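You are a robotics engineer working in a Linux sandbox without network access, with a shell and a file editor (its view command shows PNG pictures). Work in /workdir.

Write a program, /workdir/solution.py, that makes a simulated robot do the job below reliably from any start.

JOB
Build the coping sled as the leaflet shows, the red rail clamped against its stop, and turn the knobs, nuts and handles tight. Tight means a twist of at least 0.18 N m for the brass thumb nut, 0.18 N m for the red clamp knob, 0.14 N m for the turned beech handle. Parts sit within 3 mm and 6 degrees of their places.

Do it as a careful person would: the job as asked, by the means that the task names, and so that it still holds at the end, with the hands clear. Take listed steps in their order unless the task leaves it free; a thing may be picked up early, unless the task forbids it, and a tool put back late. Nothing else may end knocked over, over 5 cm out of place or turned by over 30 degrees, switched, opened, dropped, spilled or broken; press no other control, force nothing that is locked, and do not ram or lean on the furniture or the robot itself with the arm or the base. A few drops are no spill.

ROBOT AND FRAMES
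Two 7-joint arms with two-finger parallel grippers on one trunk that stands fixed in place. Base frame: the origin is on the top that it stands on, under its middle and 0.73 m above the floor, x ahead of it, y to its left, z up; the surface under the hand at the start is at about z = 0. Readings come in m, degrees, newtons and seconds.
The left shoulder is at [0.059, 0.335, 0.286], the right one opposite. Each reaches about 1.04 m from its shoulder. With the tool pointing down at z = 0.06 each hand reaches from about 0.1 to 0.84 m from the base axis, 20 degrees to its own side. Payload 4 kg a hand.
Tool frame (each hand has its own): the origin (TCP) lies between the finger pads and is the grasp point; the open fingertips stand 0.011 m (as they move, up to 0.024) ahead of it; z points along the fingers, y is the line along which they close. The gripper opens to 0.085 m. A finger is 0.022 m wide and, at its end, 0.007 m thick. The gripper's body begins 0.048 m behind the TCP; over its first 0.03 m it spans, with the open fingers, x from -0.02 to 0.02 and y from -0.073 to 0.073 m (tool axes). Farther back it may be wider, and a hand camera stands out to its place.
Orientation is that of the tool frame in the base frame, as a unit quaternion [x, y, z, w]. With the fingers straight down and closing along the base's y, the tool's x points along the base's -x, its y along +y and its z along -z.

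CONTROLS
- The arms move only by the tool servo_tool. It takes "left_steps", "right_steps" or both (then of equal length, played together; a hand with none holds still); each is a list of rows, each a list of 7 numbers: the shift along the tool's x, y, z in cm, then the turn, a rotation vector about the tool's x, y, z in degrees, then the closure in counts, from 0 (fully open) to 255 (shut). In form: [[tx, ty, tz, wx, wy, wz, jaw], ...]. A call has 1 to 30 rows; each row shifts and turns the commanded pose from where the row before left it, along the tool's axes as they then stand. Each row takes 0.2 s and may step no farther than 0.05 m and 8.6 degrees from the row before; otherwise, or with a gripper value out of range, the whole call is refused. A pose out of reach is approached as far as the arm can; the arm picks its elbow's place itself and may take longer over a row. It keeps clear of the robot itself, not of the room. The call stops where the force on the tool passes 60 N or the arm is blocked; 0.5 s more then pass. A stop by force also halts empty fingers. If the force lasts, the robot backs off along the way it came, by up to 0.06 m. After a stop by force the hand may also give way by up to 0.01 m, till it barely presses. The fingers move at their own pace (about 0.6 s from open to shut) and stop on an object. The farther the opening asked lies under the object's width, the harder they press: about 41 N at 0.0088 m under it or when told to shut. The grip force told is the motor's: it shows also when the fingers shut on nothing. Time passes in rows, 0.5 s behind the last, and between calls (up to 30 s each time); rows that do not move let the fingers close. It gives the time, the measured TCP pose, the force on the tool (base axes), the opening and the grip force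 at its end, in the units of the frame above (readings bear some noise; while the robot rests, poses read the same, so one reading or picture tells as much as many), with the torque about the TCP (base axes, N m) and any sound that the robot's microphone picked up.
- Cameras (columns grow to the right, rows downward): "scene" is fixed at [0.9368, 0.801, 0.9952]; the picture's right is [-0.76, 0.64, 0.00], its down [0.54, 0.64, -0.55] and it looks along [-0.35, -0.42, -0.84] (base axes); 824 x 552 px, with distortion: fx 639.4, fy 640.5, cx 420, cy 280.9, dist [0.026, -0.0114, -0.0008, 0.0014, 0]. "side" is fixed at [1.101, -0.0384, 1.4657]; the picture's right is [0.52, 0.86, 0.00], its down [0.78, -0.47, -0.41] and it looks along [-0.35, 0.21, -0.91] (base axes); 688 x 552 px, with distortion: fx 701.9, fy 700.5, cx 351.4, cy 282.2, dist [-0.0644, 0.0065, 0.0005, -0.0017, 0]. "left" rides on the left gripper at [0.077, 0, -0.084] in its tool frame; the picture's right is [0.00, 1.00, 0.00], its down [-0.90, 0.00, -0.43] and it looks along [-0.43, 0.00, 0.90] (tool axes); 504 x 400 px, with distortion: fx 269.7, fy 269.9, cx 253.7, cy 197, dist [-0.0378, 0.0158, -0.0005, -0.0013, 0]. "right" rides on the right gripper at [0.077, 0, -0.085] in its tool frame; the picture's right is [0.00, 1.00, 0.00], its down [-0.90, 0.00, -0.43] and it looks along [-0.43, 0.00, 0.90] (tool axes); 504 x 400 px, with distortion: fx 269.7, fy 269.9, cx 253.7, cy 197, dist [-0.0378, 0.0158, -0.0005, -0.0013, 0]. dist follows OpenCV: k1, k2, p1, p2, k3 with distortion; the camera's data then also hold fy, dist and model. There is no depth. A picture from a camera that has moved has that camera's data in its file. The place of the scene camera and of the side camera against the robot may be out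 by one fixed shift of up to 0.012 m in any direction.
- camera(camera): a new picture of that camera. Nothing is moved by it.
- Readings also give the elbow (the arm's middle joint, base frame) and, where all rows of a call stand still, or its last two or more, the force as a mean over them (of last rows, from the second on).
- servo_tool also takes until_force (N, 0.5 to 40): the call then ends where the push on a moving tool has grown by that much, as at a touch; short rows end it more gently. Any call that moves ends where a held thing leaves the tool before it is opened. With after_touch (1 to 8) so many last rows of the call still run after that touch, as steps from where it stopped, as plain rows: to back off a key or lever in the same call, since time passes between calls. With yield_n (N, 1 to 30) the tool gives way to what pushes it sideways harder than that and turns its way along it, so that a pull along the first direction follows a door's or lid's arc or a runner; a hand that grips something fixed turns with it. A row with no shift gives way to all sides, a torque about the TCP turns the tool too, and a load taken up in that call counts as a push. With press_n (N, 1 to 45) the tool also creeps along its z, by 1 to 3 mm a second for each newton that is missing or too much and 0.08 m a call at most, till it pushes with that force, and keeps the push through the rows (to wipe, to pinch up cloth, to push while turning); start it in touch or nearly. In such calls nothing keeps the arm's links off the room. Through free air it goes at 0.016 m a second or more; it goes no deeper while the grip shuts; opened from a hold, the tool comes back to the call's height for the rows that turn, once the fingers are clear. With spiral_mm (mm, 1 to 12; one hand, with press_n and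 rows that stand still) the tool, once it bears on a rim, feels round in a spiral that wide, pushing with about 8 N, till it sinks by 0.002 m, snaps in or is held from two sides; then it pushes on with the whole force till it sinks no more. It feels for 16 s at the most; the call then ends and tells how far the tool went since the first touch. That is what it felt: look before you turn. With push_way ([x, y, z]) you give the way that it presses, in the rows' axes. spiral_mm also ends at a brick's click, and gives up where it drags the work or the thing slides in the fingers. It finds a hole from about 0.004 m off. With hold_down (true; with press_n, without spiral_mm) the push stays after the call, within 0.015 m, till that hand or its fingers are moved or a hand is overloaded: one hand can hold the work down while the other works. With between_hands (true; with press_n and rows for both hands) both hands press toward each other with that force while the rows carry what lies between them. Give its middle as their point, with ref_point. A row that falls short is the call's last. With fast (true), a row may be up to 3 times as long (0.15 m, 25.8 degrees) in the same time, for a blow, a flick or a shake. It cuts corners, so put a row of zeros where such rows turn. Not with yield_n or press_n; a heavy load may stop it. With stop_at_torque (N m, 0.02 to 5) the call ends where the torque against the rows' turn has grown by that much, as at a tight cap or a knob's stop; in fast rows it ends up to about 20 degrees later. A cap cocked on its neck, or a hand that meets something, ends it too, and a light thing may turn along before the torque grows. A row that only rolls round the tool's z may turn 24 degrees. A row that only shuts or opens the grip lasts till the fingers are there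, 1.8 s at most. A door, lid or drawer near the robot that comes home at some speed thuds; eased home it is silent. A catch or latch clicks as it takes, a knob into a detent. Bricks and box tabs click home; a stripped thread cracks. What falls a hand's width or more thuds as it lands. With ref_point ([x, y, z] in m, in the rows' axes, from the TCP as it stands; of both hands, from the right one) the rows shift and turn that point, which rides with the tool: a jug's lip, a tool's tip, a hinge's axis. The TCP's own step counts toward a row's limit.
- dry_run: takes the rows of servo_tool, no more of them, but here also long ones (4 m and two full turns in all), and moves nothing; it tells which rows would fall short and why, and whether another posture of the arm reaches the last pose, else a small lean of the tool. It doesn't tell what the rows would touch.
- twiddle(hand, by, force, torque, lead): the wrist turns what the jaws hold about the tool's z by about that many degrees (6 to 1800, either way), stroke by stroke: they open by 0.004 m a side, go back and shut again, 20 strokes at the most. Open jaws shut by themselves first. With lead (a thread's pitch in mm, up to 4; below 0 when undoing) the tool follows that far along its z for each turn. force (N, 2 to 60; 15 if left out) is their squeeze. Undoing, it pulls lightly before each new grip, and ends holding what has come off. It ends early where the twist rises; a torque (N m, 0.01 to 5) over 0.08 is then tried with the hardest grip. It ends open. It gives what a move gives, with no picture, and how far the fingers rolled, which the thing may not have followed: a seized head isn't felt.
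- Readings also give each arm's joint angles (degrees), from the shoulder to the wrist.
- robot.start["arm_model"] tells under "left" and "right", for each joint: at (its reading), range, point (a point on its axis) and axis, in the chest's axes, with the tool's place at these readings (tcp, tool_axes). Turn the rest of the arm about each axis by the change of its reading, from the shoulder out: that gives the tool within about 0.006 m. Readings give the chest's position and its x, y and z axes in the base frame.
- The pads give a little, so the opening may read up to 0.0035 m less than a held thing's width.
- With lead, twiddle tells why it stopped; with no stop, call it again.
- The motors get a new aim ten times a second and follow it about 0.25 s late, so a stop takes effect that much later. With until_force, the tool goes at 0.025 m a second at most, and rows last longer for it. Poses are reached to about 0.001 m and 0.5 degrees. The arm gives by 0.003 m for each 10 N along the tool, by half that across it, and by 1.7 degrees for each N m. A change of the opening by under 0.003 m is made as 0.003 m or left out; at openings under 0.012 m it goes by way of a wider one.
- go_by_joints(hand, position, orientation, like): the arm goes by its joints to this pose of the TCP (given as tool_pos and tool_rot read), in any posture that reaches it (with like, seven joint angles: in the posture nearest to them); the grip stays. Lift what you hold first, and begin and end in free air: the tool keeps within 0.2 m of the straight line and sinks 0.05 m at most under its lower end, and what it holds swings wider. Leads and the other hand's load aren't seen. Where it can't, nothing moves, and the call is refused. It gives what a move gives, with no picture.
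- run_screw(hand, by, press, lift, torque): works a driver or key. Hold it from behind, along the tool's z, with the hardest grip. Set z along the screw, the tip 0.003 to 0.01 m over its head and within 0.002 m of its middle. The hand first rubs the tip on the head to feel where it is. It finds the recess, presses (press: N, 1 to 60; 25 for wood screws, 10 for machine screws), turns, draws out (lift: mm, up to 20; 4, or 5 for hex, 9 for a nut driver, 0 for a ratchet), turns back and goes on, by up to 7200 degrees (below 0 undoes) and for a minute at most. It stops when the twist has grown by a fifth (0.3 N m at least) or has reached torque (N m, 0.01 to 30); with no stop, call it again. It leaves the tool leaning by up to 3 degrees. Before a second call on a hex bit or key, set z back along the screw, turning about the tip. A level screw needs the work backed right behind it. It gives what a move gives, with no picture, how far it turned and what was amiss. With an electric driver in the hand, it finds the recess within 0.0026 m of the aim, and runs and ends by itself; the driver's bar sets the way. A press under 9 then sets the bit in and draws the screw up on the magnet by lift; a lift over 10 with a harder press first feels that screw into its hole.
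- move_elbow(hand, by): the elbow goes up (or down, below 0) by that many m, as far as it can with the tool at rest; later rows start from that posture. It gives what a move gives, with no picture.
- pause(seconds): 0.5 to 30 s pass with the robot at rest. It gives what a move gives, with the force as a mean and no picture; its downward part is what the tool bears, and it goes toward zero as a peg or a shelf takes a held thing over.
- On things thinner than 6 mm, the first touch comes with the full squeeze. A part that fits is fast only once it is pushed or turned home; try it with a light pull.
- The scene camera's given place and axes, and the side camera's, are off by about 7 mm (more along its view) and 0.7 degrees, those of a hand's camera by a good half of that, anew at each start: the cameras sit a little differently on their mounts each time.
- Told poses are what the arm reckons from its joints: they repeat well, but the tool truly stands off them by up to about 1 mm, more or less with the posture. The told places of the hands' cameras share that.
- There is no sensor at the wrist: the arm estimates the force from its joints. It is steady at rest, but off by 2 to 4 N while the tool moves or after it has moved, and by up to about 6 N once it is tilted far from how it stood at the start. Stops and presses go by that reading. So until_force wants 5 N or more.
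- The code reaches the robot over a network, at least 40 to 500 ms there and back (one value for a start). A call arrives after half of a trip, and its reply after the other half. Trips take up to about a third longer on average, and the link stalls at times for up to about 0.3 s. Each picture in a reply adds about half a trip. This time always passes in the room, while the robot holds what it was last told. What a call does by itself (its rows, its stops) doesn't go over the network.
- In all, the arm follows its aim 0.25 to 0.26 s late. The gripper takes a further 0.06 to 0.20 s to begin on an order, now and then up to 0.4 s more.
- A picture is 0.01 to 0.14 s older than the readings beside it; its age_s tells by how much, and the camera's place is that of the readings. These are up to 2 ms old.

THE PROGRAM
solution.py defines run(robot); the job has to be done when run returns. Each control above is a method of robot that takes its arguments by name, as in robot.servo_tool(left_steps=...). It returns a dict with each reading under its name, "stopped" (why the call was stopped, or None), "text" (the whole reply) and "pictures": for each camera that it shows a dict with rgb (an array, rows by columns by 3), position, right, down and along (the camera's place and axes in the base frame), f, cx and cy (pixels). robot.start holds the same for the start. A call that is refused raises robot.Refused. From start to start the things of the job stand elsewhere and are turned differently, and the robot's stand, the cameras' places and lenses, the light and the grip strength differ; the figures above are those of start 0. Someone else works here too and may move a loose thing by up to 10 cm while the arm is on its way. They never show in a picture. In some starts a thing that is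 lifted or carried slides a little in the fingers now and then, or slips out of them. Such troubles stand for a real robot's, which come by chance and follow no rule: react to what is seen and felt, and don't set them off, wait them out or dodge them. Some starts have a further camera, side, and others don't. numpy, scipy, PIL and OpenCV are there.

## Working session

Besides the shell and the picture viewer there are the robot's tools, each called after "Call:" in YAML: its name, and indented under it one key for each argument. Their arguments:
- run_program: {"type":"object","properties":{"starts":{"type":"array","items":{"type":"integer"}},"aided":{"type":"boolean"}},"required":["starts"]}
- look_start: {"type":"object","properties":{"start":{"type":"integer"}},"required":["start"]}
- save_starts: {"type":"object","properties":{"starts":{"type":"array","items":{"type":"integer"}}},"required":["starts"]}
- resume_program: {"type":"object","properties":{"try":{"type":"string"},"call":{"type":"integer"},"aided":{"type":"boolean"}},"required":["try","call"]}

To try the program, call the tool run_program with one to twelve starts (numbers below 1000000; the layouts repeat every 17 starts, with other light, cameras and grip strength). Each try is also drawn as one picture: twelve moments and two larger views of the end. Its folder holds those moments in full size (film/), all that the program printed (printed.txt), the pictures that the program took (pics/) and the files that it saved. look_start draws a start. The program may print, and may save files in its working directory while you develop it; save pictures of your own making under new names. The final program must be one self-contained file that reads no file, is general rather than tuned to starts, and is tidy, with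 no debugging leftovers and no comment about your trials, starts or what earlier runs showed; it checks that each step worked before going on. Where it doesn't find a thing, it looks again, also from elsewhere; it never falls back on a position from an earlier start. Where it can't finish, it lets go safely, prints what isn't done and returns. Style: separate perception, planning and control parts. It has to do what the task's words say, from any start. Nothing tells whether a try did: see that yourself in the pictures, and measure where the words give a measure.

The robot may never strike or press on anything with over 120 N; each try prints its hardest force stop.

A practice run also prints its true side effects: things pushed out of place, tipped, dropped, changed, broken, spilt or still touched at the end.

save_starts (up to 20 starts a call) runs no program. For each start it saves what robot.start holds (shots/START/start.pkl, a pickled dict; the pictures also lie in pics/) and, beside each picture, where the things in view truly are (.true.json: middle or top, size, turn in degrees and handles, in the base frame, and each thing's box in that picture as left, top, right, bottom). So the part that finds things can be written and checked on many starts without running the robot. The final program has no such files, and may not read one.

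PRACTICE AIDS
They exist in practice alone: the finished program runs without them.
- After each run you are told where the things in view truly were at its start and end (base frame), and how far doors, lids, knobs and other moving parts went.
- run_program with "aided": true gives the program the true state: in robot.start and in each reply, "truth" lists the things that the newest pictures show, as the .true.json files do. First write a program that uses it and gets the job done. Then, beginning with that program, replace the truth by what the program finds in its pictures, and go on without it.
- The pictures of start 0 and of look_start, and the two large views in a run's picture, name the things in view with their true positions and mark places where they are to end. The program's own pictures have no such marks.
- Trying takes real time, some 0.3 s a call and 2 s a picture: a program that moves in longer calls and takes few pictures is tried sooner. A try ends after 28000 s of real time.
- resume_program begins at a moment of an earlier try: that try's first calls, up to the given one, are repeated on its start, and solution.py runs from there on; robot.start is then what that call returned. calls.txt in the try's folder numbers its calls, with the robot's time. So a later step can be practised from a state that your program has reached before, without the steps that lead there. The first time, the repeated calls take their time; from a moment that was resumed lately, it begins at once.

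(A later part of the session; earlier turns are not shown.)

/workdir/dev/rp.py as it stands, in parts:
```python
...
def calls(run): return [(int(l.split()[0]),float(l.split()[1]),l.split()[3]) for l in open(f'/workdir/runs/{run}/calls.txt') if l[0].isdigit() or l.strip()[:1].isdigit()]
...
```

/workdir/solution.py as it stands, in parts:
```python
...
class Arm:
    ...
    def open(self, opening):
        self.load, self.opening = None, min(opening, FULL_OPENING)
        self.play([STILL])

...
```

```bash
cd /workdir; cat dev/nut1.py; echo ------; cat runs/023_start49/printed.txt | head -80; echo -----; tail -40 runs/023_start49/solution.py; cat runs/023_start49/calls.txt | tail -5; cat build.py; cat dev/cfg.json; sed -n 1,200p dev/debug.py
```

```text
# aided experiment: true angle of the nut against torque
import json
def nut_angle(arm):
    r=arm.robot.camera(camera=arm.hand); t=r.get('truth') or []
    if isinstance(t,dict): t=t.get('things',t.get(arm.hand,list(t.values())[0]))
    if not globals().get('_shown'):
        globals()['_shown']=1; dbg('TRUTH',json.dumps(r.get('truth'))[:3000])
    best=None
    for x in t:
        if 'nut' in x['name']:
            p=np.array(x['centre'])
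            if np.linalg.norm((p-arm.pose.t)[:2])<0.01: best=x
    if best is None: return None
    return best['yaw']
def series(arm,tag,deg,n,every=1,stop=9):
    rows=[]
    for k in range(n):
        arm.play(rolling(deg)); a=nut_angle(arm) if k%every==every-1 else None
        rows.append((float(arm.roll),float(arm.twist),a,arm.width,float(arm.reading('contact_force')[2]),float(arm.reading('grasp_force')),round(arm.pose.t[2],4)))
        if arm.twist>stop: break
    dbg('SERIES',tag,json.dumps(rows))
_screw=Job.screw
def screw(job,move,turns):
    arm,place=job.arms[move.hand],move.goal.place
    try: a=nut_angle(arm)
    except Exception as e: dbg('ERR',repr(e)); a=None
    dbg('NUT angle',a,'clock',job.clock)
    full=arm.opening
    if a is not None and arm.reading('grasp_force')>28:
        arm.opening=move.width-0.0022
        global SQUEEZE; keep=SQUEEZE; SQUEEZE=0.0022
        arm.regrip(0,0,move.width); dbg('weak grip',arm.reading('grasp_force'),arm.width)
        _screw(job,move,turns); SQUEEZE=keep
    else: _screw(job,move,turns)
    if a is None: return
    dbg('AFTER screw angle',nut_angle(arm),'clock',job.clock,'grip',arm.reading('grasp_force'))
    load,arm.load=arm.load,None
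    low=job.scene.base.pose.t[2]+place.pose.t[2]
    low=(job.scene.base.pose@place.pose@load.pose.inverse()).t[2]
    arm.opening=full
    back=60*round((arm.roll+20)/60)
    arm.regrip(low-arm.pose.t[2],back,move.width)
    dbg('REGRIP angle',nut_angle(arm),'grip',arm.reading('grasp_force'))
    arm.play([along(LEAN)])
    series(arm,'more',2,25,stop=0.6)
    series(arm,'undo',-3,34)
    arm.regrip(low-arm.pose.t[2],0,move.width); arm.play([along(LEAN)])
    series(arm,'redo',2,50,stop=0.6)
    dbg('END clock',job.clock)
    arm.play([along(-LEAN/2)]); arm.load=load
    job.tightened.add(place)
Job.screw=screw
------
The sled is built.
-----
        dbg('   final',p.name,'kept',np.round(p.place.misses(p.on_base),1),'seen',s and (round(s.score,2),np.round(p.place.misses(scene.on_base(s)),1)))

_survey=Job.survey; _learn=Scene.learn
def _s(job,attempt):
    if not job.scene.things and dbg_resume(job): return None
    return _survey(job,attempt)
Job.survey=_s
Scene.learn=lambda scene,views: True if views is None else _learn(scene,views)

_START=os.path.basename(os.getcwd()).split('start')[-1]
_SRNG=np.random.default_rng(int(_START) if _START.isdigit() else 0); _SLIPPED=collections.Counter(); _PICN=[0]
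_look=Arm.look; _play=Arm.play; _take=Job.take; _review=Scene.review; _follow=Scene.follow
def _l(arm):
    v=_look(arm); v.n=_PICN[0]; v.hand=arm.hand; _PICN[0]+=1; return v
def _t(job,move):
    r=_take(job,move); k=_ALL.index(job.scene.open_places[0])
    job.arms[move.hand].slip_now=r and _SLIPPED[k]<1 and _SRNG.random()<CFG.get('slip',{}).get(_START,0)
    job.arms[move.hand].slip_key=k
    return r
def _p(arm,steps,openings=None,**o):
    if arm.load and getattr(arm,'slip_now',False) and not o and not openings and arm.pose.t[2]>0.1 and np.abs(np.sum(steps,0)[:2]).max()>0.03 and len(steps)>4:
        k=int(_SRNG.integers(0,len(steps)-2)); w=arm.width+0.01; name=arm.load.name; arm.load=None; arm.slip_now=False; _SLIPPED[arm.slip_key]+=1
        _play(arm,steps[:k+3],[arm.opening]*k+[w]*len(steps[k:k+3])); arm.opening=w
        dbg('   INJECTED slip at',arm.pose.t.round(3))
        raise Mishap(f"the {name} slipped out",arm.pose.t)
    return _play(arm,steps,openings,**o)
_SN=[0]
def _snap(scene,views,**more):
    _SN[0]+=1
    pickle.dump(dict(things=[(t.name,_P(t.pose),t.score,_P(t.on_base),t.rests,[_ALL.index(t.place)] if t.place else []) for t in scene.things],
        views=[(v.n,v.hand,v.width,v.held and (v.held.name,_P(v.held.pose))) for v in views],mounts={v.hand:(_P(v.mount.told),_P(v.mount.error),v.mount.cast) for v in views},**more),open(f'snap{_N[0]+1:03d}.pkl','wb'))
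def _r(scene,views,area,load=None):
    _snap(scene,views,area=area,load=load and load.name); scene._in=1
    try: return _review(scene,views,area,load)
    finally: scene._in=0
def _fo(scene,views,reach,part=None,prior=resting):
    if not getattr(scene,'_in',0): _snap(scene,views,reach=reach,part=scene.things.index(part) if part in scene.things else None,prior=prior.__name__)
    return _follow(scene,views,reach,part,prior)
Arm.look=_l; Arm.play=_p; Job.take=_t; Scene.review=_r; Scene.follow=_fo
if CFG.get('patch'): exec(open(CFG['patch']).read())
644 1062.8 s camera
645 1066.3 s servo_tool
646 1066.8 s camera
647 1071.9 s servo_tool
648 1073.3 s servo_tool
import glob,sys,re
dev=len(sys.argv)>1
s=''.join(open(f).read() for f in sorted(glob.glob('/workdir/src/*.py')))
if dev: s+='\n\n'+open('/workdir/dev/debug.py').read()
else:
    s=''.join(l for l in s.splitlines(True) if not l.rstrip().endswith('#DEBUG'))
    s=s.replace('\n          self.','\n        self.')
compile(s,'solution.py','exec')
open('/workdir/solution.py','w').write(s); print(len(s.splitlines()),'lines')
{"print":0,"stop":99,"limit":3000}
# appended to the dev build only
import pickle, os, json, sys, time
CFG=json.load(open('/workdir/dev/cfg.json'))
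_ALL=list(LEAFLET)
if CFG.get('only'): LEAFLET[:]=[_ALL[k] for k in CFG['only']]
_T0=time.time(); _LOG=open('log.txt','w'); _N=[0]; _JOB=[None]
def dbg(*a,level=1):
    msg=' '.join(str(x) for x in a)
    _LOG.write(msg+'\n'); _LOG.flush()
    if level<=CFG.get('print',0): print(msg,flush=True)
def _clock(job): return max(a.reply['clock'] for a in job.arms.values())
def _overlay(view,things,others,scale=2):
    im=cv2.resize(np.clip(view.smooth,0,255).astype(np.uint8),None,fx=scale,fy=scale,interpolation=cv2.INTER_CUBIC)
    for t in things:
        e=find_edges(t,view,[o for o in others if o is not t] if not getattr(t,'_held',0) else [],2)
        uv=(view.project(e.points)+0.5)*scale-0.5
        good=e.clearness*np.exp(-e.offsets**2/2)
        for (u,v),g in zip(uv,good): cv2.circle(im,(int(round(u*8)),int(round(v*8))),8,(0,255,0) if g>0.4 else (255,0,255),-1,cv2.LINE_AA,3)
    return im
def dbg_views(tag,views,things,others=None):
    for v in views:
        _N[0]+=1
        cv2.imwrite(f'v{_N[0]:03d}_{tag}.jpg',_overlay(v,things,things if others is None else others)[...,::-1],[1,85])
def _d(a,b,R=np.eye(3)):
    s=a.step_from(b); return f'{(s[3:]*1000).round(1)} {np.degrees(s[:3]).round(1)}'
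def dbg_watch(scene,arm,view,part,before):
    msg=f'   w{_N[0]+1:03d} base {scene.base.score:.2f}/{scene.base.exposed:.0f} {_d(scene.base.pose,before[0])} slack {((view.tool.t-arm.told.t)*1000).round(1)}'
    things=[scene.base]
    if part: msg+=f' | {part.name} {part.score:.2f} {_d(part.pose,before[1])}'; things.append(part)
    if arm.load:
        msg+=f' | held {arm.load.score:.2f} {_d(arm.load.pose,before[2])}'; l=view.load; l._held=1; things.append(l)
    dbg(msg,level=2); dbg_views('watch',[view],things,scene.things)
def dbg_move(job,m):
    tk=m.start@m.grip; en=m.end@m.grip
    dbg(f'  t={_clock(job):.0f} move {m.part.name} {m.part.pose.t.round(3)} tilt {m.part.pose.tilt:.0f} sc {m.part.score:.2f} {m.hand} c{m.cost:.1f} tilts {180-tk.tilt:.0f}/{180-en.tilt:.0f} w{m.width*1000:.0f} gaps {m.take_gap*1000:.0f}/{m.leave_gap*1000:.0f} drop {m.drop*1000:.0f} -> {"place" if m.goal.place else "rest %.0f %s"%(m.end.tilt,m.end.t.round(3))}')
_P=lambda p:None if p is None else (p.R,p.t)
_U=lambda p:None if p is None else Pose(*p)
def dbg_step(job,place):
    k=_ALL.index(place)
    if k>=CFG.get('stop',99): return False
    st=dict(k=k,things=[(t.name,_P(t.pose),t.score,_P(t.on_base),t.rests,[_ALL.index(t.place)] if t.place else []) for t in job.scene.things],
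        arms={h:(_P(a.mount.told),_P(a.mount.error),a.mount.cast,_P(a.correction),a.opening,a.parked) for h,a in job.arms.items()},clock=_clock(job))
    pickle.dump(st,open(f'state{k:02d}.pkl','wb'))
    dbg(f'STEP {k} {place.name} clock {_clock(job)} real {time.time()-_T0:.0f} cpu {time.process_time():.0f}')
    return True
def dbg_resume(job):
    _JOB[0]=job
    r=job.arms['left'].robot.start
    if r['clock']<1: return False
    import glob
    best=None
    for f in glob.glob(f"/workdir/runs/{CFG.get('resume','*')}/state*.pkl"):
        st=pickle.load(open(f,'rb'))
        if st['clock']<r['clock']+0.3 and (best is None or st['clock']>best['clock']): best=st
    dbg('resume at',r['clock'],'from state',best['k'],best['clock'],level=0)
    for n,p,sc,ob,rests,pl in best['things']:
        t=Thing(n,KINDS[n].shape,_U(p),sc,_U(ob),_ALL[pl[0]] if pl else None,rests); job.scene.things.append(t)
    for h,(told,err,cast,cor,op,parked) in best['arms'].items():
        a=job.arms[h]; a.mount=Mount(_U(told),_U(err),cast); a.correction=_U(cor); a.opening=op; a.parked=parked
    return True
_STD=('clock','left_','right_','chest','left joints allow','right joints allow')
class _Spy:
    def __init__(s,r): s._r=r; s.start=r.start; s.Refused=r.Refused
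    def __getattr__(s,n):
        f=getattr(s._r,n)
        def g(**k):
            r=f(**k)
            if n!='camera':
                x=[l for l in r['text'].splitlines() if l.strip() and not l.startswith(_STD)]
                x=[l for l in x if not l.startswith('Done')]
                if x: dbg('   >>',' | '.join(x)[:260],level=2)
            return r
        return g
_run=run
def run(robot):
    robot=_Spy(robot)
    if CFG.get('exp'):
        job=Job(robot); dbg_resume(job); g=dict(globals()); g.update(job=job,robot=robot); exec(open(CFG['exp']).read(),g)
    else: _run(robot)

def dbg_after_screw(job,move):
    if not CFG.get('undo'): return
    arm=job.arms[move.hand]; w=move.width; lobed=move.part.name=='knob'
    def tz(n=4):
        v=[arm.twist]
        for k in range(n-1): arm.play([STILL]); v.append(arm.twist)
        return np.mean(v)
    def steps(tag,deg,n):
        out=[];z=[]
        for k in range(n):
            arm.play(rolling(deg)); out.append(tz()); z.append(arm.pose.t[2])
        dbg('  ',tag,np.round(out,2),'F',arm.reading('contact_force'),'w',arm.width,'dz',round((z[-1]-z[0])*1000,1),'j7',arm.roll,level=0)
    op=arm.opening; load=arm.load; arm.load=None
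    dbg(move.part.name,level=0)
    arm.opening=w+0.012; arm.play([STILL]*2)
    if arm.roll>0: arm.play(rolling(-60))
    z0=job.seat(replace(move)).t[2] if False else None
    v=[]
    for k in range(8): arm.play([STILL]); v.append(arm.twist)
    dbg('   rest',np.round(v,2),level=0)
    steps('free fwd',4,6); steps('free back',-4,6)
    arm.opening=op; arm.play([STILL]*3); arm.play([along(LEAN)])
    if move.part.name=='nut': steps('slip fwd',4,14)
    arm.play([along(0.004)])
    steps('undo',-2,14); steps('loose back',-4,4); steps('redo',4,14)
    arm.play([along(-0.004-LEAN)])
    arm.opening=w+0.012; arm.play([STILL]*2)
    r=arm.robot.twiddle(hand=arm.hand,by=90,torque=0.25,lead=move.goal.place.pitch); arm.reply=r
    dbg('   twiddle',[l for l in r['text'].splitlines() if not l.startswith(_STD)],level=0)
    arm.opening=op; arm.play([STILL]*3); arm.load=load


def dbg_final(scene,views,built):
    dbg_views('final',views,scene.things)
    for p in built:
        s=scene.seen_again(p,views)
        dbg('   final',p.name,'kept',np.round(p.place.misses(p.on_base),1),'seen',s and (round(s.score,2),np.round(p.place.misses(scene.on_base(s)),1)))

_survey=Job.survey; _learn=Scene.learn
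def _s(job,attempt):
    if not job.scene.things and dbg_resume(job): return None
    return _survey(job,attempt)
Job.survey=_s
Scene.learn=lambda scene,views: True if views is None else _learn(scene,views)

_START=os.path.basename(os.getcwd()).split('start')[-1]
_SRNG=np.random.default_rng(int(_START) if _START.isdigit() else 0); _SLIPPED=collections.Counter(); _PICN=[0]
_look=Arm.look; _play=Arm.play; _take=Job.take; _review=Scene.review; _follow=Scene.follow
def _l(arm):
    v=_look(arm); v.n=_PICN[0]; v.hand=arm.hand; _PICN[0]+=1; return v
def _t(job,move):
    r=_take(job,move); k=_ALL.index(job.scene.open_places[0])
    job.arms[move.hand].slip_now=r and _SLIPPED[k]<1 and _SRNG.random()<CFG.get('slip',{}).get(_START,0)
    job.arms[move.hand].slip_key=k
    return r
def _p(arm,steps,openings=None,**o):
    if arm.load and getattr(arm,'slip_now',False) and not o and not openings and arm.pose.t[2]>0.1 and np.abs(np.sum(steps,0)[:2]).max()>0.03 and len(steps)>4:
        k=int(_SRNG.integers(0,len(steps)-2)); w=arm.width+0.01; name=arm.load.name; arm.load=None; arm.slip_now=False; _SLIPPED[arm.slip_key]+=1
        _play(arm,steps[:k+3],[arm.opening]*k+[w]*len(steps[k:k+3])); arm.opening=w
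        dbg('   INJECTED slip at',arm.pose.t.round(3))
        raise Mishap(f"the {name} slipped out",arm.pose.t)
    return _play(arm,steps,openings,**o)
_SN=[0]
def _snap(scene,views,**more):
    _SN[0]+=1
    pickle.dump(dict(things=[(t.name,_P(t.pose),t.score,_P(t.on_base),t.rests,[_ALL.index(t.place)] if t.place else []) for t in scene.things],
        views=[(v.n,v.hand,v.width,v.held and (v.held.name,_P(v.held.pose))) for v in views],mounts={v.hand:(_P(v.mount.told),_P(v.mount.error),v.mount.cast) for v in views},**more),open(f'snap{_N[0]+1:03d}.pkl','wb'))
def _r(scene,views,area,load=None):
    _snap(scene,views,area=area,load=load and load.name); scene._in=1
    try: return _review(scene,views,area,load)
    finally: scene._in=0
def _fo(scene,views,reach,part=None,prior=resting):
    if not getattr(scene,'_in',0): _snap(scene,views,reach=reach,part=scene.things.index(part) if part in scene.things else None,prior=prior.__name__)
    return _follow(scene,views,reach,part,prior)
Arm.look=_l; Arm.play=_p; Job.take=_t; Scene.review=_r; Scene.follow=_fo
if CFG.get('patch'): exec(open(CFG['patch']).read())
```

```bash
cd /workdir; python3 - <<'EOF'
L=[l.split() for l in open('runs/027_start61/calls.txt')]
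run=[]
for l in L+[['0','0','s','camera']]:
    if l[3]=='camera':
        if len(run)>14: print(run[0][:2],run[-1][:2],len(run),set(r[3] for r in run))
        run=[]
    else: run.append(l)
EOF
sed -n 1835,1996p solution.py; ls runs/022_start49 | head; cat runs/02[2-4]_start49/log.txt 2>/dev/null | cut -c1-600 | head -30; ls runs | sed -n '/^02[0-5]/p'
```

```text
['387', '655.7'] ['423', '757.9'] 37 {'servo_tool', 'move_elbow'}
['457', '814.9'] ['488', '920.4'] 32 {'servo_tool', 'move_elbow'}
['630', '1115.2'] ['752', '1344.9'] 123 {'servo_tool', 'move_elbow'}
['768', '1369.6'] ['894', '1594.1'] 127 {'servo_tool', 'move_elbow'}
['910', '1616.0'] ['955', '1696.8'] 46 {'servo_tool', 'move_elbow'}
['1001', '1777.0'] ['1041', '1859.1'] 41 {'servo_tool', 'move_elbow'}
    return looks


# ======================================================================================================================
# Control
# ======================================================================================================================

SQUEEZE = 0.012  # how far under a part's width the jaws are told to close
LEAN = 0.0045  # so much of the arm's give presses with some 9 N, which keeps the loose base from turning along
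SEATED, TIGHT = 0.3, 0.5  # N m: the rise that stops a stroke, and a twist beyond any doubt
DOUBT = 0.1  # N m: how far one reading of the twist is commonly off
STILL = np.zeros(6)


def along(shift):
    return np.array([0, 0, shift, 0, 0, 0])


def rolling(degrees, shift=0.0):
    """Steps that roll the tool about its axis while it advances."""
    count = max(int(np.ceil(abs(degrees) / 23.9)), 1)
    return [np.array([0, 0, shift, 0, 0, degrees]) / count] * count


class Mishap(Exception):
    """Something isn't as the plan took it to be; the spot tells where to look."""

    def __init__(self, what, spot):
        super().__init__(what)
        self.spot = spot


class Arm:
    """One arm with its hand and its camera. Its poses are given in the frame that the scene is known in."""

    def __init__(self, robot, hand):
        self.robot, self.hand, self.reply = robot, hand, robot.start
        self.mount = None
        self.correction = Pose()  # from the pose that the arm tells to where its last picture showed it to be
        self.opening = FULL_OPENING
        self.load = None  # the part that it holds, with its pose in the tool's frame
        self.parked = False
        self.view = None  # its latest

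    def reading(self, name):
        return np.array(self.reply[f"{self.hand}_{name}"], float)

    @property
    def told(self):
        return Pose(Rotation.from_quat(self.reading("tool_rot")).as_matrix(), self.reading("tool_pos"))

    @property
    def pose(self):
        return self.correction @ self.told

    @property
    def width(self):
        return float(self.reading("width"))

    @property
    def roll(self):
        return self.reading("joint angles")[6] * (1 if self.hand == "left" else -1)

    @property
    def twist(self):
        """The torque against turning a part in, while the tool points down."""
        return self.reading("torque")[2]

    def look(self):
        picture = self.robot.camera(camera=self.hand)["pictures"][self.hand]
        self.mount = self.mount or Mount(self.told.inverse() @ camera_pose(picture))
        self.view = View(picture, self.mount, round(self.width, 4), self.load)
        return self.view

    def stand_by(self, view):
        """Takes over where a view that was just fitted shows the tool to be."""
        self.correction = view.tool @ self.told.inverse()

    def play(self, steps, openings=None, **options):
        """Plays steps (shift in metres, turn in degrees), each with its opening; tells whether they were stopped."""
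        jaws = 255 * (1 - np.array(openings or [self.opening] * len(steps)) / FULL_OPENING)
        sums = np.cumsum([STILL, *steps], axis=0) * np.repeat([100, 1], 3)  # rounded as sums, so that nothing adds up
        rows = [[*step.tolist(), int(np.clip(round(jaw), 0, 255))]
                for step, jaw in zip(np.diff(sums.round(2), axis=0), jaws)]
        for first in range(0, len(rows), 30):
            self.reply = self.robot.servo_tool(**{f"{self.hand}_steps": rows[first:first + 30]}, **options)
            if self.load and self.width < self.opening + SQUEEZE / 3:
                name, self.load, self.opening = self.load.name, None, self.width + 0.008
                raise Mishap(f"the {name} slipped out", self.pose.t)
            if self.reply["stopped"]:
                return True
        return False

    def follow(self, path, **options):
        """Goes through the poses, a row or more to each, and comes to rest."""
        steps, here = [], self.pose
        for k in range(len(path.t)):
            leg = sweep(here, path[k], shift=0.049)
            for j in range(len(leg.t)):
                step, here = here.inverse() @ leg[j], leg[j]
                steps.append(np.r_[step.t, Rotation.from_matrix(step.R).as_rotvec(degrees=True)])
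        return self.play(steps + [STILL], **options)

    def glide(self, target):
        return self.follow(sweep(self.pose, target, shift=0.03))

    def settle(self, target, within=0.0003):
        """Moves to a pose close by and corrects what the joints' friction leaves."""
        for _ in range(3):
            miss = target.step_from(self.pose)
            if np.linalg.norm(miss[3:]) < within and np.linalg.norm(miss[:3]) < 8 * within:
                break
            self.glide(target)

    def feel(self, target, force, gently=False):
        """Goes straight down to a pose unless something is in the way; gives the height that is left."""
        for _ in range(3):
            before, start = self.reading("contact_force"), self.pose
            path = sweep(start, target, shift=0.002 if gently else 0.005 if start.t[2] - target.t[2] < 0.13 else 0.01)
            stopped = self.follow(path, until_force=force)
            moved = np.linalg.norm(self.pose.t - start.t)
            if not stopped or moved < 0.001 or np.linalg.norm(self.reading("contact_force") - before) > force / 2:
                break
        return self.pose.t[2] - target.t[2]

    def open(self, opening):
        self.load, self.opening = None, min(opening, FULL_OPENING)
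        self.play([STILL])

    def shut_on(self, width):
        """Grips; tells whether something of this width is between the pads."""
        self.opening = max(width - SQUEEZE, 0)
        self.play([STILL] * 2)
        return -0.004 < self.width - width < 0.0028

    def lift_elbow(self, within=0.12):
        """Brings the elbow back over the arm after rolls have swung it aside."""
        if np.linalg.norm(self.reading("elbow") - Posture(self.hand, self.pose).elbow) > within:
            with contextlib.suppress(self.robot.Refused):
                self.reply = self.robot.move_elbow(hand=self.hand, by=0.3)

    def stroke(self, degrees, pitch):
        """Leans on the held part and rolls it along its thread; tells whether a rising torque stopped that."""
        return self.play([along(LEAN), *rolling(degrees, pitch * degrees / 360)], stop_at_torque=SEATED)

    def regrip(self, rise, degrees, width):
        """Lets go of a part on its thread, rolls back and grips it again."""
        steps = [along(-rise), STILL, *rolling(-degrees), STILL, STILL]
        self.play(steps, [width + 0.012] * (len(steps) - 1) + [self.opening])

    def tighten(self, idle):
        """Leans on the held part and turns it on in small steps. Gives how many signs of a tight part it met: two
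        for a twist beyond doubt, one for many small ones as where the pads slip. Idle is the twist without a load."""
        self.play([along(LEAN)])
        evidence = 0.0
        for _ in range(12):
            self.play(rolling(4))
            evidence += self.twist - idle - DOUBT
            if self.twist - idle > TIGHT or not -7 * DOUBT < evidence < 14 * DOUBT:
                break
        return 2 if self.twist - idle > TIGHT else int(evidence > 5 * DOUBT)

calls.txt
film
film.png
pics
printed.txt
solution.py
   fly left rows 20 z 0.352 miss 0.9 0.3 j [72.  0. 74.  5.]
   fly right rows 12 z 0.336 miss 0.8 0.1 j [ 82. -14.  68.  65.]
   fly right rows 5 z 0.210 miss 0.7 0.2 j [ 47. -18.  85.  70.]
   fly right rows 12 z 0.210 miss 1.4 0.3 j [ 64. -31.  80.  -4.]
   fly right rows 5 z 0.210 miss 0.5 0.2 j [ 95. -24.  66.  -5.]
   >> right hand out of reach, approached as far as the arm can: row 1
   fly right rows 12 z 0.210 miss 0.3 0.4 j [  98.   -6.   61. -102.]
   fly right rows 5 z 0.210 miss 0.7 0.5 j [ 66. -11.  75. -96.]
   fly right rows 10 z 0.240 miss 1.9 0.3 j [90.  1. 67. -0.]
   fly left rows 9 z 0.239 miss 0.3 0.1 j [ 84.  -8.  66. -48.]
   fly left rows 5 z 0.210 miss 0.8 0.1 j [ 41. -10.  87. -59.]
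   fly left rows 12 z 0.210 miss 0.1 0.4 j [49.  4. 82. 16.]
   fly left rows 6 z 0.210 miss 1.1 0.4 j [91.  2. 63. 22.]
   fly left rows 12 z 0.211 miss 1.2 0.2 j [98. 14. 61. 92.]
   fly left rows 5 z 0.210 miss 0.8 0.5 j [60. 19. 78. 90.]
   fly left rows 8 z 0.210 miss 1.2 0.5 j [78. 17. 70. 57.]
   fly left rows 12 z 0.210 miss 0.8 0.4 j [ 70.   3.  72. -16.]
   fly left rows 12 z 0.210 miss 0.7 0.3 j [ 85. -10.  66. -91.]
learnt; missing {}
STEP 11 pillar clock 60.9 real 114 cpu 44
  t=61 move pillar [0.492 0.515 0.028] tilt 0 sc 0.67 left c0.1 tilts 0/0 w18 gaps 8/4 drop 0 -> place
   fly left rows 9 z 0.211 miss 1.2 0.3 j [98. -1. 48. -1.]
   w001 base 0.69/39 [-6.9  0.  -0. ] [-0.   0.  -0.8] slack [-0.2 -0.3  0.6] | pillar 0.59 [-0.5  0.   0. ] [-0.2 -0.   0. ]
   gripped w 18.1/18.0 F 25.0 off [0.  0.3 0.1]
   fly left rows 11 z 0.145 miss 0.8 0.4 j [54.  6. 74. -8.]
   w002 base 0.72/188 [ 6.2  0.4 -0. ] [ 0.  -0.   0.7] slack [ 0.3  0.9 -0.3] | held 0.57 [-0. -0. -0.] [0.1 0.  0. ]
   w003 base 0.74/182 [-0. -0.  0.] [ 0.  0. -0.] slack [-0.4  0.2  0.1] | held 0.55 [ 0. -0. -0.] [ 0.   0.1 -0. ]
   aim miss [ 0.05 -0.48] [-0.09 -0.36 -0.19]
   in: above -0.8 (depth -1.0 travel 61.4) side [0.2 0.1] F [-0.8 -1.5  1.9]
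   fly left rows 2 z 0.114 miss 0.4 0.0 j [54.  6. 71. -8.]
020_start36
020_start37
020_start39
020_start40
021_start34
021_start35
021_start38
021_start41
022_start42
022_start43
022_start44
022_start45
022_start46
022_start47
022_start48
022_start49
023_start31
023_start37
023_start49
024_start47
025_start1
025_start12
025_start47
025_start6
```

```bash
cd /workdir; python3 - <<'EOF'
L=[l.split() for l in open('runs/027_start61/calls.txt')]
t={int(l[0]):float(l[1]) for l in L}
for a,b in ((630,754),(768,896)):
    print(' '.join(f"{k}:{t[k]-t[k-1]:.1f}" for k in range(a,b)));print()
EOF
grep -n "SERIES\|NUT\|AFTER\|REGRIP\|TRUTH\|weak" runs/023_start49/log.txt runs/023_start37/log.txt runs/023_start31/log.txt | cut -c1-700 | head -30; grep -n '"nut"' solution.py; ls runs/027_start61/pics | tail -40 | tr '\n' ' '
```

```text
630:1.2 631:1.0 632:1.1 633:2.4 634:1.2 635:3.7 636:6.3 637:4.1 638:5.1 639:4.1 640:5.4 641:4.8 642:5.3 643:4.1 644:5.5 645:4.2 646:5.5 647:4.1 648:5.5 649:4.7 650:5.6 651:4.3 652:5.2 653:4.8 654:5.6 655:0.9 656:0.8 657:0.9 658:0.8 659:0.9 660:0.8 661:1.0 662:0.9 663:0.8 664:0.8 665:0.9 666:0.8 667:0.9 668:3.0 669:1.5 670:2.0 671:0.8 672:0.9 673:0.9 674:0.8 675:0.8 676:0.8 677:0.9 678:0.8 679:0.8 680:0.9 681:0.8 682:0.8 683:0.9 684:3.0 685:5.2 686:5.5 687:0.8 688:0.9 689:0.9 690:0.9 691:0.8 692:1.0 693:0.8 694:0.9 695:0.8 696:0.9 697:0.8 698:0.8 699:0.9 700:3.2 701:6.7 702:5.5 703:0.8 704:0.9 705:0.8 706:0.8 707:0.9 708:0.8 709:1.0 710:0.8 711:0.9 712:0.9 713:0.8 714:1.0 715:0.9 716:3.0 717:0.8 718:0.9 719:0.8 720:0.9 721:0.8 722:0.9 723:0.8 724:0.9 725:0.9 726:0.8 727:0.9 728:0.8 729:0.9 730:3.0 731:1.3 732:1.9 733:0.8 734:0.8 735:0.8 736:1.0 737:0.8 738:0.9 739:0.8 740:1.0 741:0.8 742:0.9 743:0.8 744:1.1 745:0.8 746:3.2 747:2.1 748:2.8 749:1.5 750:1.1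 751:1.1 752:2.5 753:0.1

768:2.4 769:1.1 770:1.0 771:2.4 772:1.4 773:4.0 774:5.8 775:4.4 776:6.2 777:4.3 778:5.8 779:4.4 780:5.6 781:4.2 782:5.8 783:2.5 784:2.6 785:0.8 786:0.9 787:0.8 788:0.9 789:0.8 790:3.0 791:6.2 792:5.7 793:4.3 794:5.7 795:4.5 796:5.5 797:4.3 798:5.5 799:0.8 800:0.9 801:0.8 802:0.8 803:0.9 804:0.8 805:0.8 806:0.9 807:0.9 808:0.8 809:0.8 810:0.9 811:0.8 812:3.1 813:1.3 814:2.0 815:0.9 816:0.8 817:0.8 818:0.9 819:0.9 820:0.8 821:0.8 822:0.9 823:0.9 824:0.8 825:0.9 826:0.8 827:0.9 828:3.0 829:5.7 830:6.0 831:0.8 832:0.8 833:0.8 834:0.9 835:0.8 836:0.9 837:0.8 838:0.8 839:0.9 840:0.8 841:0.9 842:0.8 843:0.9 844:1.8 845:3.8 846:3.7 847:0.9 848:0.8 849:0.9 850:0.8 851:0.8 852:0.9 853:0.8 854:0.9 855:0.8 856:0.9 857:0.8 858:0.8 859:0.9 860:3.2 861:1.3 862:2.2 863:0.9 864:0.8 865:0.8 866:0.9 867:0.8 868:0.9 869:0.8 870:0.8 871:0.8 872:0.9 873:0.8 874:0.9 875:0.9 876:3.1 877:0.8 878:0.8 879:0.9 880:0.8 881:0.9 882:0.8 883:0.8 884:0.9 885:0.8 886:0.9 887:0.8 888:0.8 889:0.9 890:1.6 891:2.2 892:1.0 893:1.1 894:2.2 895:0.2

runs/023_start49/log.txt:114:TRUTH [{"name": "sled base", "centre": [0.567, 0.201, 0.037], "size": [0.29, 0.18, 0.074], "yaw": 165.0, "tilt": 0, "foot_top_z": [0.0, 0.074]}, {"name": "amber visor", "centre": [0.55, 0.138, 0.057], "size": [0.28, 0.048, 0.008], "yaw": -15.0, "tilt": 0, "foot_top_z": [0.053, 0.061]}, {"name": "red trial rail", "centre": [0.486, -0.182, 0.02], "size": [0.036, 0.166, 0.022], "yaw": 92.0, "tilt": 0, "foot_top_z": [0.009, 0.031]}, {"name": "pine backer block", "centre": [0.65, -0.176, 0.02], "size": [0.036, 0.076, 0.022], "yaw": 92.0, "tilt": 0, "foot_top_z": [0.009, 0.031]}, {"name": "clamp bar", "centre": [0.452, 0.399, 0.015], "size": [0.115, 0.026, 0.012], "yaw
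runs/023_start49/log.txt:115:NUT angle 58.0 clock 399.5
runs/023_start49/log.txt:150:AFTER screw angle 26.0 clock 668.8 grip 25.1
runs/023_start49/log.txt:151:REGRIP angle 26.0 grip 24.9
runs/023_start49/log.txt:152:SERIES more [[-30.0, 0.22, 26.0, 0.0268, 7.6, 24.8, 0.0927], [-28.3, 0.19, 26.0, 0.0268, 7.0, 24.6, 0.0915], [-26.6, 0.16, 25.0, 0.0268, 5.7, 24.5, 0.0913], [-24.9, 0.22, 25.0, 0.0268, 4.7, 24.8, 0.0911], [-22.9, 0.13, 25.0, 0.0268, 4.8, 25.7, 0.0911], [-21.0, 0.13, 25.0, 0.0268, 4.6, 24.4, 0.091], [-19.1, 0.2, 25.0, 0.0268, 5.0, 24.7, 0.0908], [-17.1, 0.19, 25.0, 0.0264, 3.7, 24.3, 0.0907], [-15.4, 0.1, 25.0, 0.0264, 4.9, 25.6, 0.0906], [-14.1, 0.18, 25.0, 0.0264, 4.6, 25.3, 0.0905], [-12.2, 0.23, 25.0, 0.026, 5.1, 24.7, 0.0905], [-10.3, 0.28, 25.0, 0.026, 5.2, 25.1, 0.0904], [-8.3, 0.32, 25.0, 0.0264, 4.6, 24.8, 0.0903], [-6.8, 0.37, 25.0, 0.0264, 4.5, 24.8, 0.
runs/023_start49/log.txt:153:SERIES undo [[11.5, -0.14, 24.0, 0.0264, 3.9, 25.0, 0.0888], [8.6, -0.13, 25.0, 0.0268, 3.6, 25.2, 0.0886], [6.2, -0.09, 25.0, 0.0268, 2.0, 25.2, 0.0886], [3.3, -0.1, 25.0, 0.0268, 1.7, 24.9, 0.0885], [0.7, -0.01, 25.0, 0.0268, 1.7, 24.7, 0.0885], [-2.0, -0.1, 25.0, 0.0268, 1.2, 24.8, 0.0885], [-4.7, -0.01, 25.0, 0.0264, 0.3, 25.1, 0.0884], [-7.7, -0.04, 25.0, 0.0264, 2.3, 24.9, 0.0884], [-9.9, -0.17, 26.0, 0.026, 0.5, 24.8, 0.0884], [-12.6, -0.31, 26.0, 0.026, 0.8, 24.9, 0.0884], [-15.0, -0.26, 27.0, 0.0264, 0.8, 24.6, 0.0884], [-17.8, -0.27, 27.0, 0.0264, 1.2, 24.7, 0.0883], [-20.5, -0.17, 27.0, 0.0268, 1.1, 25.1, 0.0882], [-23.3, -0.17, 28.0, 0.0268, 1.8, 24.9
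runs/023_start49/log.txt:154:SERIES redo [[-75.9, 0.28, 37.0, 0.026, 11.2, 25.4, 0.0935], [-74.4, 0.27, 37.0, 0.026, 10.1, 25.0, 0.0933], [-72.7, 0.38, 36.0, 0.0264, 10.0, 24.7, 0.093], [-70.9, 0.42, 36.0, 0.0264, 8.4, 24.9, 0.0928], [-69.0, 0.31, 35.0, 0.0264, 8.3, 25.2, 0.0926], [-67.1, 0.26, 35.0, 0.0268, 7.7, 24.8, 0.0921], [-65.3, 0.31, 35.0, 0.0268, 6.4, 24.6, 0.0915], [-63.5, 0.32, 35.0, 0.0268, 6.6, 24.6, 0.0912], [-61.9, 0.21, 34.0, 0.0268, 7.2, 24.5, 0.0911], [-59.8, 0.24, 34.0, 0.0268, 7.0, 25.1, 0.0912], [-58.1, 0.27, 34.0, 0.0268, 6.2, 24.8, 0.091], [-56.5, 0.21, 34.0, 0.0268, 5.9, 24.3, 0.0909], [-54.5, 0.21, 34.0, 0.0268, 5.7, 25.4, 0.0907], [-52.5, 0.16, 34.0, 0.0268, 4.5, 24
runs/023_start49/log.txt:169:NUT angle None clock 913.4
runs/023_start37/log.txt:95:TRUTH [{"name": "sled base", "centre": [0.571, 0.19, 0.037], "size": [0.29, 0.18, 0.074], "yaw": -16.0, "tilt": 0, "foot_top_z": [0.0, 0.074]}, {"name": "amber visor", "centre": [0.589, 0.253, 0.057], "size": [0.28, 0.048, 0.008], "yaw": -16.0, "tilt": 0, "foot_top_z": [0.053, 0.061]}, {"name": "red trial rail", "centre": [0.503, -0.169, 0.02], "size": [0.036, 0.166, 0.022], "yaw": 92.0, "tilt": 0, "foot_top_z": [0.009, 0.031]}, {"name": "pine backer block", "centre": [0.667, -0.162, 0.02], "size": [0.036, 0.076, 0.022], "yaw": 92.0, "tilt": 0, "foot_top_z": [0.009, 0.031]}, {"name": "clamp bar", "centre": [0.451, 0.379, 0.015], "size": [0.115, 0.026, 0.012], "yaw
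runs/023_start37/log.txt:96:NUT angle None clock 268.2
runs/023_start37/log.txt:129:NUT angle 149.0 clock 415.9
runs/023_start37/log.txt:130:weak grip 17.0 0.0261
runs/023_start37/log.txt:159:AFTER screw angle 122.0 clock 643.5 grip 18.6
runs/023_start37/log.txt:160:REGRIP angle 122.0 grip 44.9
runs/023_start37/log.txt:161:SERIES more [[-8.7, 0.34, 121.0, 0.0269, 10.4, 45.0, 0.0941], [-6.9, 0.35, 121.0, 0.0269, 9.4, 44.3, 0.0939], [-5.1, 0.33, 120.0, 0.0269, 9.9, 45.0, 0.0938], [-3.0, -0.01, 120.0, 0.0269, 9.2, 44.0, 0.0937], [-1.7, 0.26, 120.0, 0.0269, 7.7, 44.9, 0.0936], [0.3, 0.29, 120.0, 0.0269, 9.4, 44.7, 0.0935], [2.0, 0.13, 120.0, 0.0269, 7.2, 44.8, 0.0934], [4.3, 0.18, 120.0, 0.0269, 7.0, 44.8, 0.0933], [6.3, 0.06, 120.0, 0.0265, 7.0, 45.1, 0.0932], [7.8, 0.18, 120.0, 0.0265, 7.5, 45.2, 0.093], [9.5, 0.25, 120.0, 0.0261, 6.9, 44.8, 0.0929], [11.1, 0.29, 119.0, 0.0261, 6.6, 44.3, 0.0927], [12.7, 0.39, 119.0, 0.0261, 6.4, 45.4, 0.0925], [14.1, 0.44, 118.0, 0.0265, 4.9, 44.7, 
runs/023_start37/log.txt:162:SERIES undo [[32.8, -0.38, 112.0, 0.0269, 4.7, 44.4, 0.0907], [30.1, -0.14, 112.0, 0.0269, 6.1, 44.7, 0.0908], [27.1, -0.05, 112.0, 0.0269, 2.5, 44.8, 0.0907], [24.6, -0.12, 113.0, 0.0269, 3.8, 44.9, 0.0906], [21.4, -0.12, 113.0, 0.0265, 2.6, 44.8, 0.0906], [18.8, -0.1, 113.0, 0.0265, 3.8, 44.9, 0.0905], [16.5, -0.16, 113.0, 0.0261, 5.4, 44.5, 0.0904], [14.0, -0.36, 114.0, 0.0261, 4.6, 44.6, 0.0904], [11.3, -0.31, 116.0, 0.0265, 2.6, 45.0, 0.0904], [8.3, -0.36, 119.0, 0.0265, 3.8, 45.2, 0.0903], [5.7, -0.35, 121.0, 0.0265, 5.0, 44.4, 0.0903], [2.8, -0.31, 124.0, 0.0265, 4.8, 44.8, 0.0903], [0.0, -0.24, 127.0, 0.0265, 4.4, 45.0, 0.0903], [-2.9, -0.09, 131.0, 0.026
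runs/023_start37/log.txt:163:SERIES redo [[-56.1, -0.06, -170.0, 0.0265, 5.8, 44.6, 0.0899], [-54.3, -0.09, -172.0, 0.0261, 5.6, 45.0, 0.0899], [-52.6, 0.0, -174.0, 0.0261, 5.9, 45.0, 0.0898], [-50.8, -0.12, -176.0, 0.0261, 6.8, 45.3, 0.0898], [-48.7, 0.07, -178.0, 0.0261, 6.3, 44.7, 0.0898], [-46.1, 0.08, 180.0, 0.0261, 6.6, 45.1, 0.0898], [-44.3, 0.02, 178.0, 0.0261, 7.0, 45.2, 0.0898], [-42.5, -0.06, 176.0, 0.0261, 6.7, 44.5, 0.0897], [-40.7, 0.05, 174.0, 0.0261, 7.0, 44.8, 0.0897], [-38.9, 0.09, 172.0, 0.0261, 6.3, 45.0, 0.0897], [-37.4, 0.0, 170.0, 0.0261, 6.7, 44.6, 0.0897], [-35.4, -0.02, 168.0, 0.0261, 6.2, 45.1, 0.0897], [-33.6, 0.09, 166.0, 0.0261, 6.1, 44.9, 0.0897], [-31.9, 0.06,
runs/023_start31/log.txt:143:TRUTH [{"name": "sled base", "centre": [0.544, 0.162, 0.037], "size": [0.29, 0.18, 0.074], "yaw": 177.0, "tilt": 0, "foot_top_z": [0.0, 0.074]}, {"name": "amber visor", "centre": [0.54, 0.096, 0.057], "size": [0.28, 0.048, 0.008], "yaw": 177.0, "tilt": 0, "foot_top_z": [0.053, 0.061]}, {"name": "red trial rail", "centre": [0.507, -0.184, 0.02], "size": [0.036, 0.166, 0.022], "yaw": -90.0, "tilt": 0, "foot_top_z": [0.009, 0.031]}, {"name": "pine backer block", "centre": [0.679, -0.155, 0.02], "size": [0.036, 0.076, 0.022], "yaw": 16.0, "tilt": 0, "foot_top_z": [0.009, 0.031]}, {"name": "clamp bar", "centre": [0.498, 0.362, 0.015], "size": [0.115, 0.026, 0.012], "y
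runs/023_start31/log.txt:144:NUT angle None clock 373.5
548:    "nut": Kind(nut_shape(), "brass", "round", 2, lying=44),
607:    *(Place("nut", at, 73.6, travel=8.4, pitch=1.0, turns=6) for at in VISOR_STUDS),
616_left.json 616_left.png 625_left.json 625_left.png 628_left.json 628_left.png 637_left.json 637_left.png 639_left.json 639_left.png 649_left.json 649_left.png 652_left.json 652_left.png 658_left.json 658_left.png 667_left.json 667_left.png 669_left.json 669_left.png 678_left.json 678_left.png 681_left.json 681_left.png 809_left.json 809_left.png 811_left.json 811_left.png 820_left.json 820_left.png 823_left.json 823_left.png 954_left.json 954_left.png 956_left.json 956_left.png 965_left.json 965_left.png 968_left.json 968_left.png 
```

```bash
cd /workdir; cat > dev/nut61.py <<'EOF'
import json
import numpy as np
def run(robot):
    r = robot.start
    hand = min(("left", "right"), key=lambda h: r[h + "_tool_pos"][2])
    w = r[hand + "_width"]
    print(hand, r[hand + "_tool_pos"], w, r[hand + "_grasp_force"], r[hand + "_joint angles"])
    jaw = lambda o: int(round(255 * (1 - o / 0.085)))
    shut, wide = jaw(0.028 - 0.012), jaw(0.028 + 0.012)
    def play(rows):
        return robot.servo_tool(**{hand + "_steps": rows})
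    def angle(at):
        for x in robot.camera(camera=hand).get("truth") or []:
            if "nut" in x["name"] and np.linalg.norm((np.array(x["centre"]) - at)[:2]) < 0.01:
                return x["yaw"], x["centre"][2]
    at = np.array(r[hand + "_tool_pos"])
    print("angle", angle(at))
    def series(tag, deg, n, j, look=0):
        out, ang = [], []
        for k in range(n):
            q = play([[0, 0, 0, 0, 0, deg, j]])
            v = [q[hand + "_torque"][2]] + [play([[0, 0, 0, 0, 0, 0, j]])[hand + "_torque"][2] for _ in range(2)]
            out.append(round(float(np.mean(v)), 2))
            if look and k % look == look - 1:
                ang.append(angle(at))
        print(tag, out, "mean %.2f" % np.mean(out[n // 3:]), ang, "grip", q[hand + "_grasp_force"], flush=True)
    play([[0, 0, 0, 0, 0, 0, wide]] * 2)
    play([[0, 0, 0, 0, 0, 20, wide]] * 6)
    series("free back", -3, 12, wide)
    series("free fwd", 3, 12, wide)
    play([[0, 0, 0, 0, 0, 0, shut]] * 2)
    play([[0, 0, 0.3, 0, 0, 0, shut]])
    print("angle", angle(at))
    series("fwd", 3, 20, shut, 4)
    series("undo", -3, 45, shut, 5)
    play([[0, 0, -0.3, 0, 0, 0, shut]])
    play([[0, 0, 0, 0, 0, 0, wide]] * 2)
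EOF
sed -n 540,549p solution.py; grep -n "def nut_shape" -A6 solution.py; cp dev/nut61.py solution.py
```

```text
    "leaflet": Kind(leaflet_shape(), "paper", "board"),
    "visor": Kind(block_shape((47.7, 280, 7.7), 3.4, 115), "amber", "block"),
    "rail": Kind(block_shape((36.1, 166, 21.4)), "orange", "block"),
    "fence": Kind(block_shape((39.9, 76, 11.6), 4.0, 21), "walnut", "block", 2),
    "backer": Kind(block_shape((36.1, 76, 21.6), 4.0, 21), "pine", "block"),
    "bar": Kind(block_shape((26, 115.2, 11.5), 4.1, 38.5), "metal", "block"),
    "knob": Kind(knob_shape(), "red", "round", 2, clear_score=0.52, lying=58, lobes=6),
    "handle": Kind(handle_shape(), "beech", "round", 2, clear_score=0.55, lying=88),
    "nut": Kind(nut_shape(), "brass", "round", 2, lying=44),
    "peg": Kind(peg_shape(), "yellow", "round", 2, clear_score=0.55, lying=82),
496:def nut_shape():
497-    return Shape(coloured=2).cylinder(13.1, -3, 8).cylinder(7.5, -8, -3, rims=(-1,)).bore(2.7, 16)
498-
499-
500-def peg_shape():
501-    shape = Shape().cylinder(7.7, 9.2, 21.5).cylinder(3.7, -19.5, 9.2, rims=(-1,))
502-    return shape.lathe([(-21.5, 2.6), (-19.5, 3.7)], rims=())
```

Call:
resume_program:
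  try: "027_start61"
  call: 748
  aided: true

```text
start 61: the program ran to its end; ended at 1579 s after 289 calls; force stops 0; side effects: none; picture: runs/028_start61/film.png
truly, at the start (base frame, m): sled base middle [0.566, 0.166, 0.037], turned -93.0 degrees; amber visor middle [0.556, -0.238, 0.023], turned 180.0 degrees; red trial rail middle [0.491, -0.16, 0.02], turned 90.0 degrees; pine backer block middle [0.661, -0.139, 0.02], turned 110.0 degrees; clamp bar middle [0.559, 0.378, 0.015], turned 36.0 degrees; walnut fence block middle [0.662, -0.074, 0.015], turned 90.0 degrees; yellow locking peg middle [0.361, -0.106, 0.007], turned 104.0 degrees; black collar middle [0.631, 0.538, 0.014], turned 10.0 degrees; visor pillar middle [0.387, 0.497, 0.02], turned -63.0 degrees; nylon washer middle [0.692, 0.457, 0.02], turned 91.0 degrees; walnut fence block middle [0.513, -0.064, 0.015], turned 31.0 degrees; yellow locking peg middle [0.457, 0.07, 0.007], turned -8.0 degrees; black collar middle [0.654, 0.369, 0.014], turned 40.0 degrees; visor pillar middle [0.431, 0.427, 0.029], turned -154.0 degrees; nylon washer middle [0.632, 0.456, 0.02], turned 91.0 degrees; brass thumb nut middle [0.595, 0.454, 0.017], turned -1.0 degrees
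truly, at the end (base frame, m): sled base middle [0.567, 0.166, 0.037], turned -93.0 degrees; amber visor middle [0.633, 0.161, 0.057], turned -93.0 degrees; red trial rail middle [0.573, 0.165, 0.024], turned 86.0 degrees; pine backer block middle [0.607, 0.125, 0.024], turned 86.0 degrees; clamp bar middle [0.547, 0.166, 0.041], turned -93.0 degrees; walnut fence block middle [0.524, 0.13, 0.019], turned 86.0 degrees; yellow locking peg middle [0.587, 0.126, 0.027], turned -103.0 degrees; black collar middle [0.544, 0.128, 0.03], turned -10.0 degrees; visor pillar middle [0.639, 0.276, 0.033], turned -97.0 degrees; nylon washer middle [0.639, 0.276, 0.063], turned 74.0 degrees; walnut fence block middle [0.528, 0.207, 0.019], turned 87.0 degrees; yellow locking peg middle [0.628, 0.124, 0.027], turned 70.0 degrees; black collar middle [0.549, 0.205, 0.03], turned -56.0 degrees; visor pillar middle [0.626, 0.048, 0.033], turned 151.0 degrees; nylon washer middle [0.626, 0.047, 0.064], turned 48.0 degrees; brass thumb nut middle [0.594, 0.454, 0.017], turned -1.0 degrees
left [0.6387, 0.2763, 0.0915] 0.0264 27.6 [35.3, 62.4, 67.1, 75.8, -56.9, 76.6, -95.0]
angle None
free back [0.09, 0.09, 0.12, -0.05, 0.1, 0.07, 0.02, 0.05, 0.01, -0.03, -0.16, -0.05] mean 0.00 [] grip 0.1
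free fwd [0.09, 0.02, 0.07, -0.0, 0.1, 0.15, 0.0, -0.03, 0.1, -0.06, 0.07, -0.12] mean 0.03 [] grip 0.0
angle None
fwd [0.07, 0.13, 0.19, 0.11, 0.15, 0.13, 0.13, 0.16, 0.3, 0.44, 0.25, 0.1, 0.18, 0.21, 0.17, 0.16, -0.01, 0.28, 0.24, 0.25] mean 0.20 [None, None, None, None, None] grip 24.5
undo [0.03, 0.01, -0.1, -0.15, -0.14, -0.12, -0.04, 0.02, 0.12, 0.03, 0.03, -0.16, -0.2, -0.21, -0.15, 0.03, -0.11, -0.05, -0.01, 0.02, 0.08, 0.01, -0.09, -0.05, -0.16, -0.07, -0.0, -0.07, -0.1, 0.01, 0.02, 0.1, 0.11, 0.02, 0.02, -0.08, -0.16, -0.09, -0.04, -0.06, -0.08, 0.02, -0.05, -0.09, -0.05] mean -0.03 [None, None, None, None, None, None, None, None, None] grip 24.8
```

```bash
cd /workdir; cp data/solution_clean_v3.py solution.py; cmp solution.py runs/027_start61/solution.py && echo restored
```

```text
restored
```

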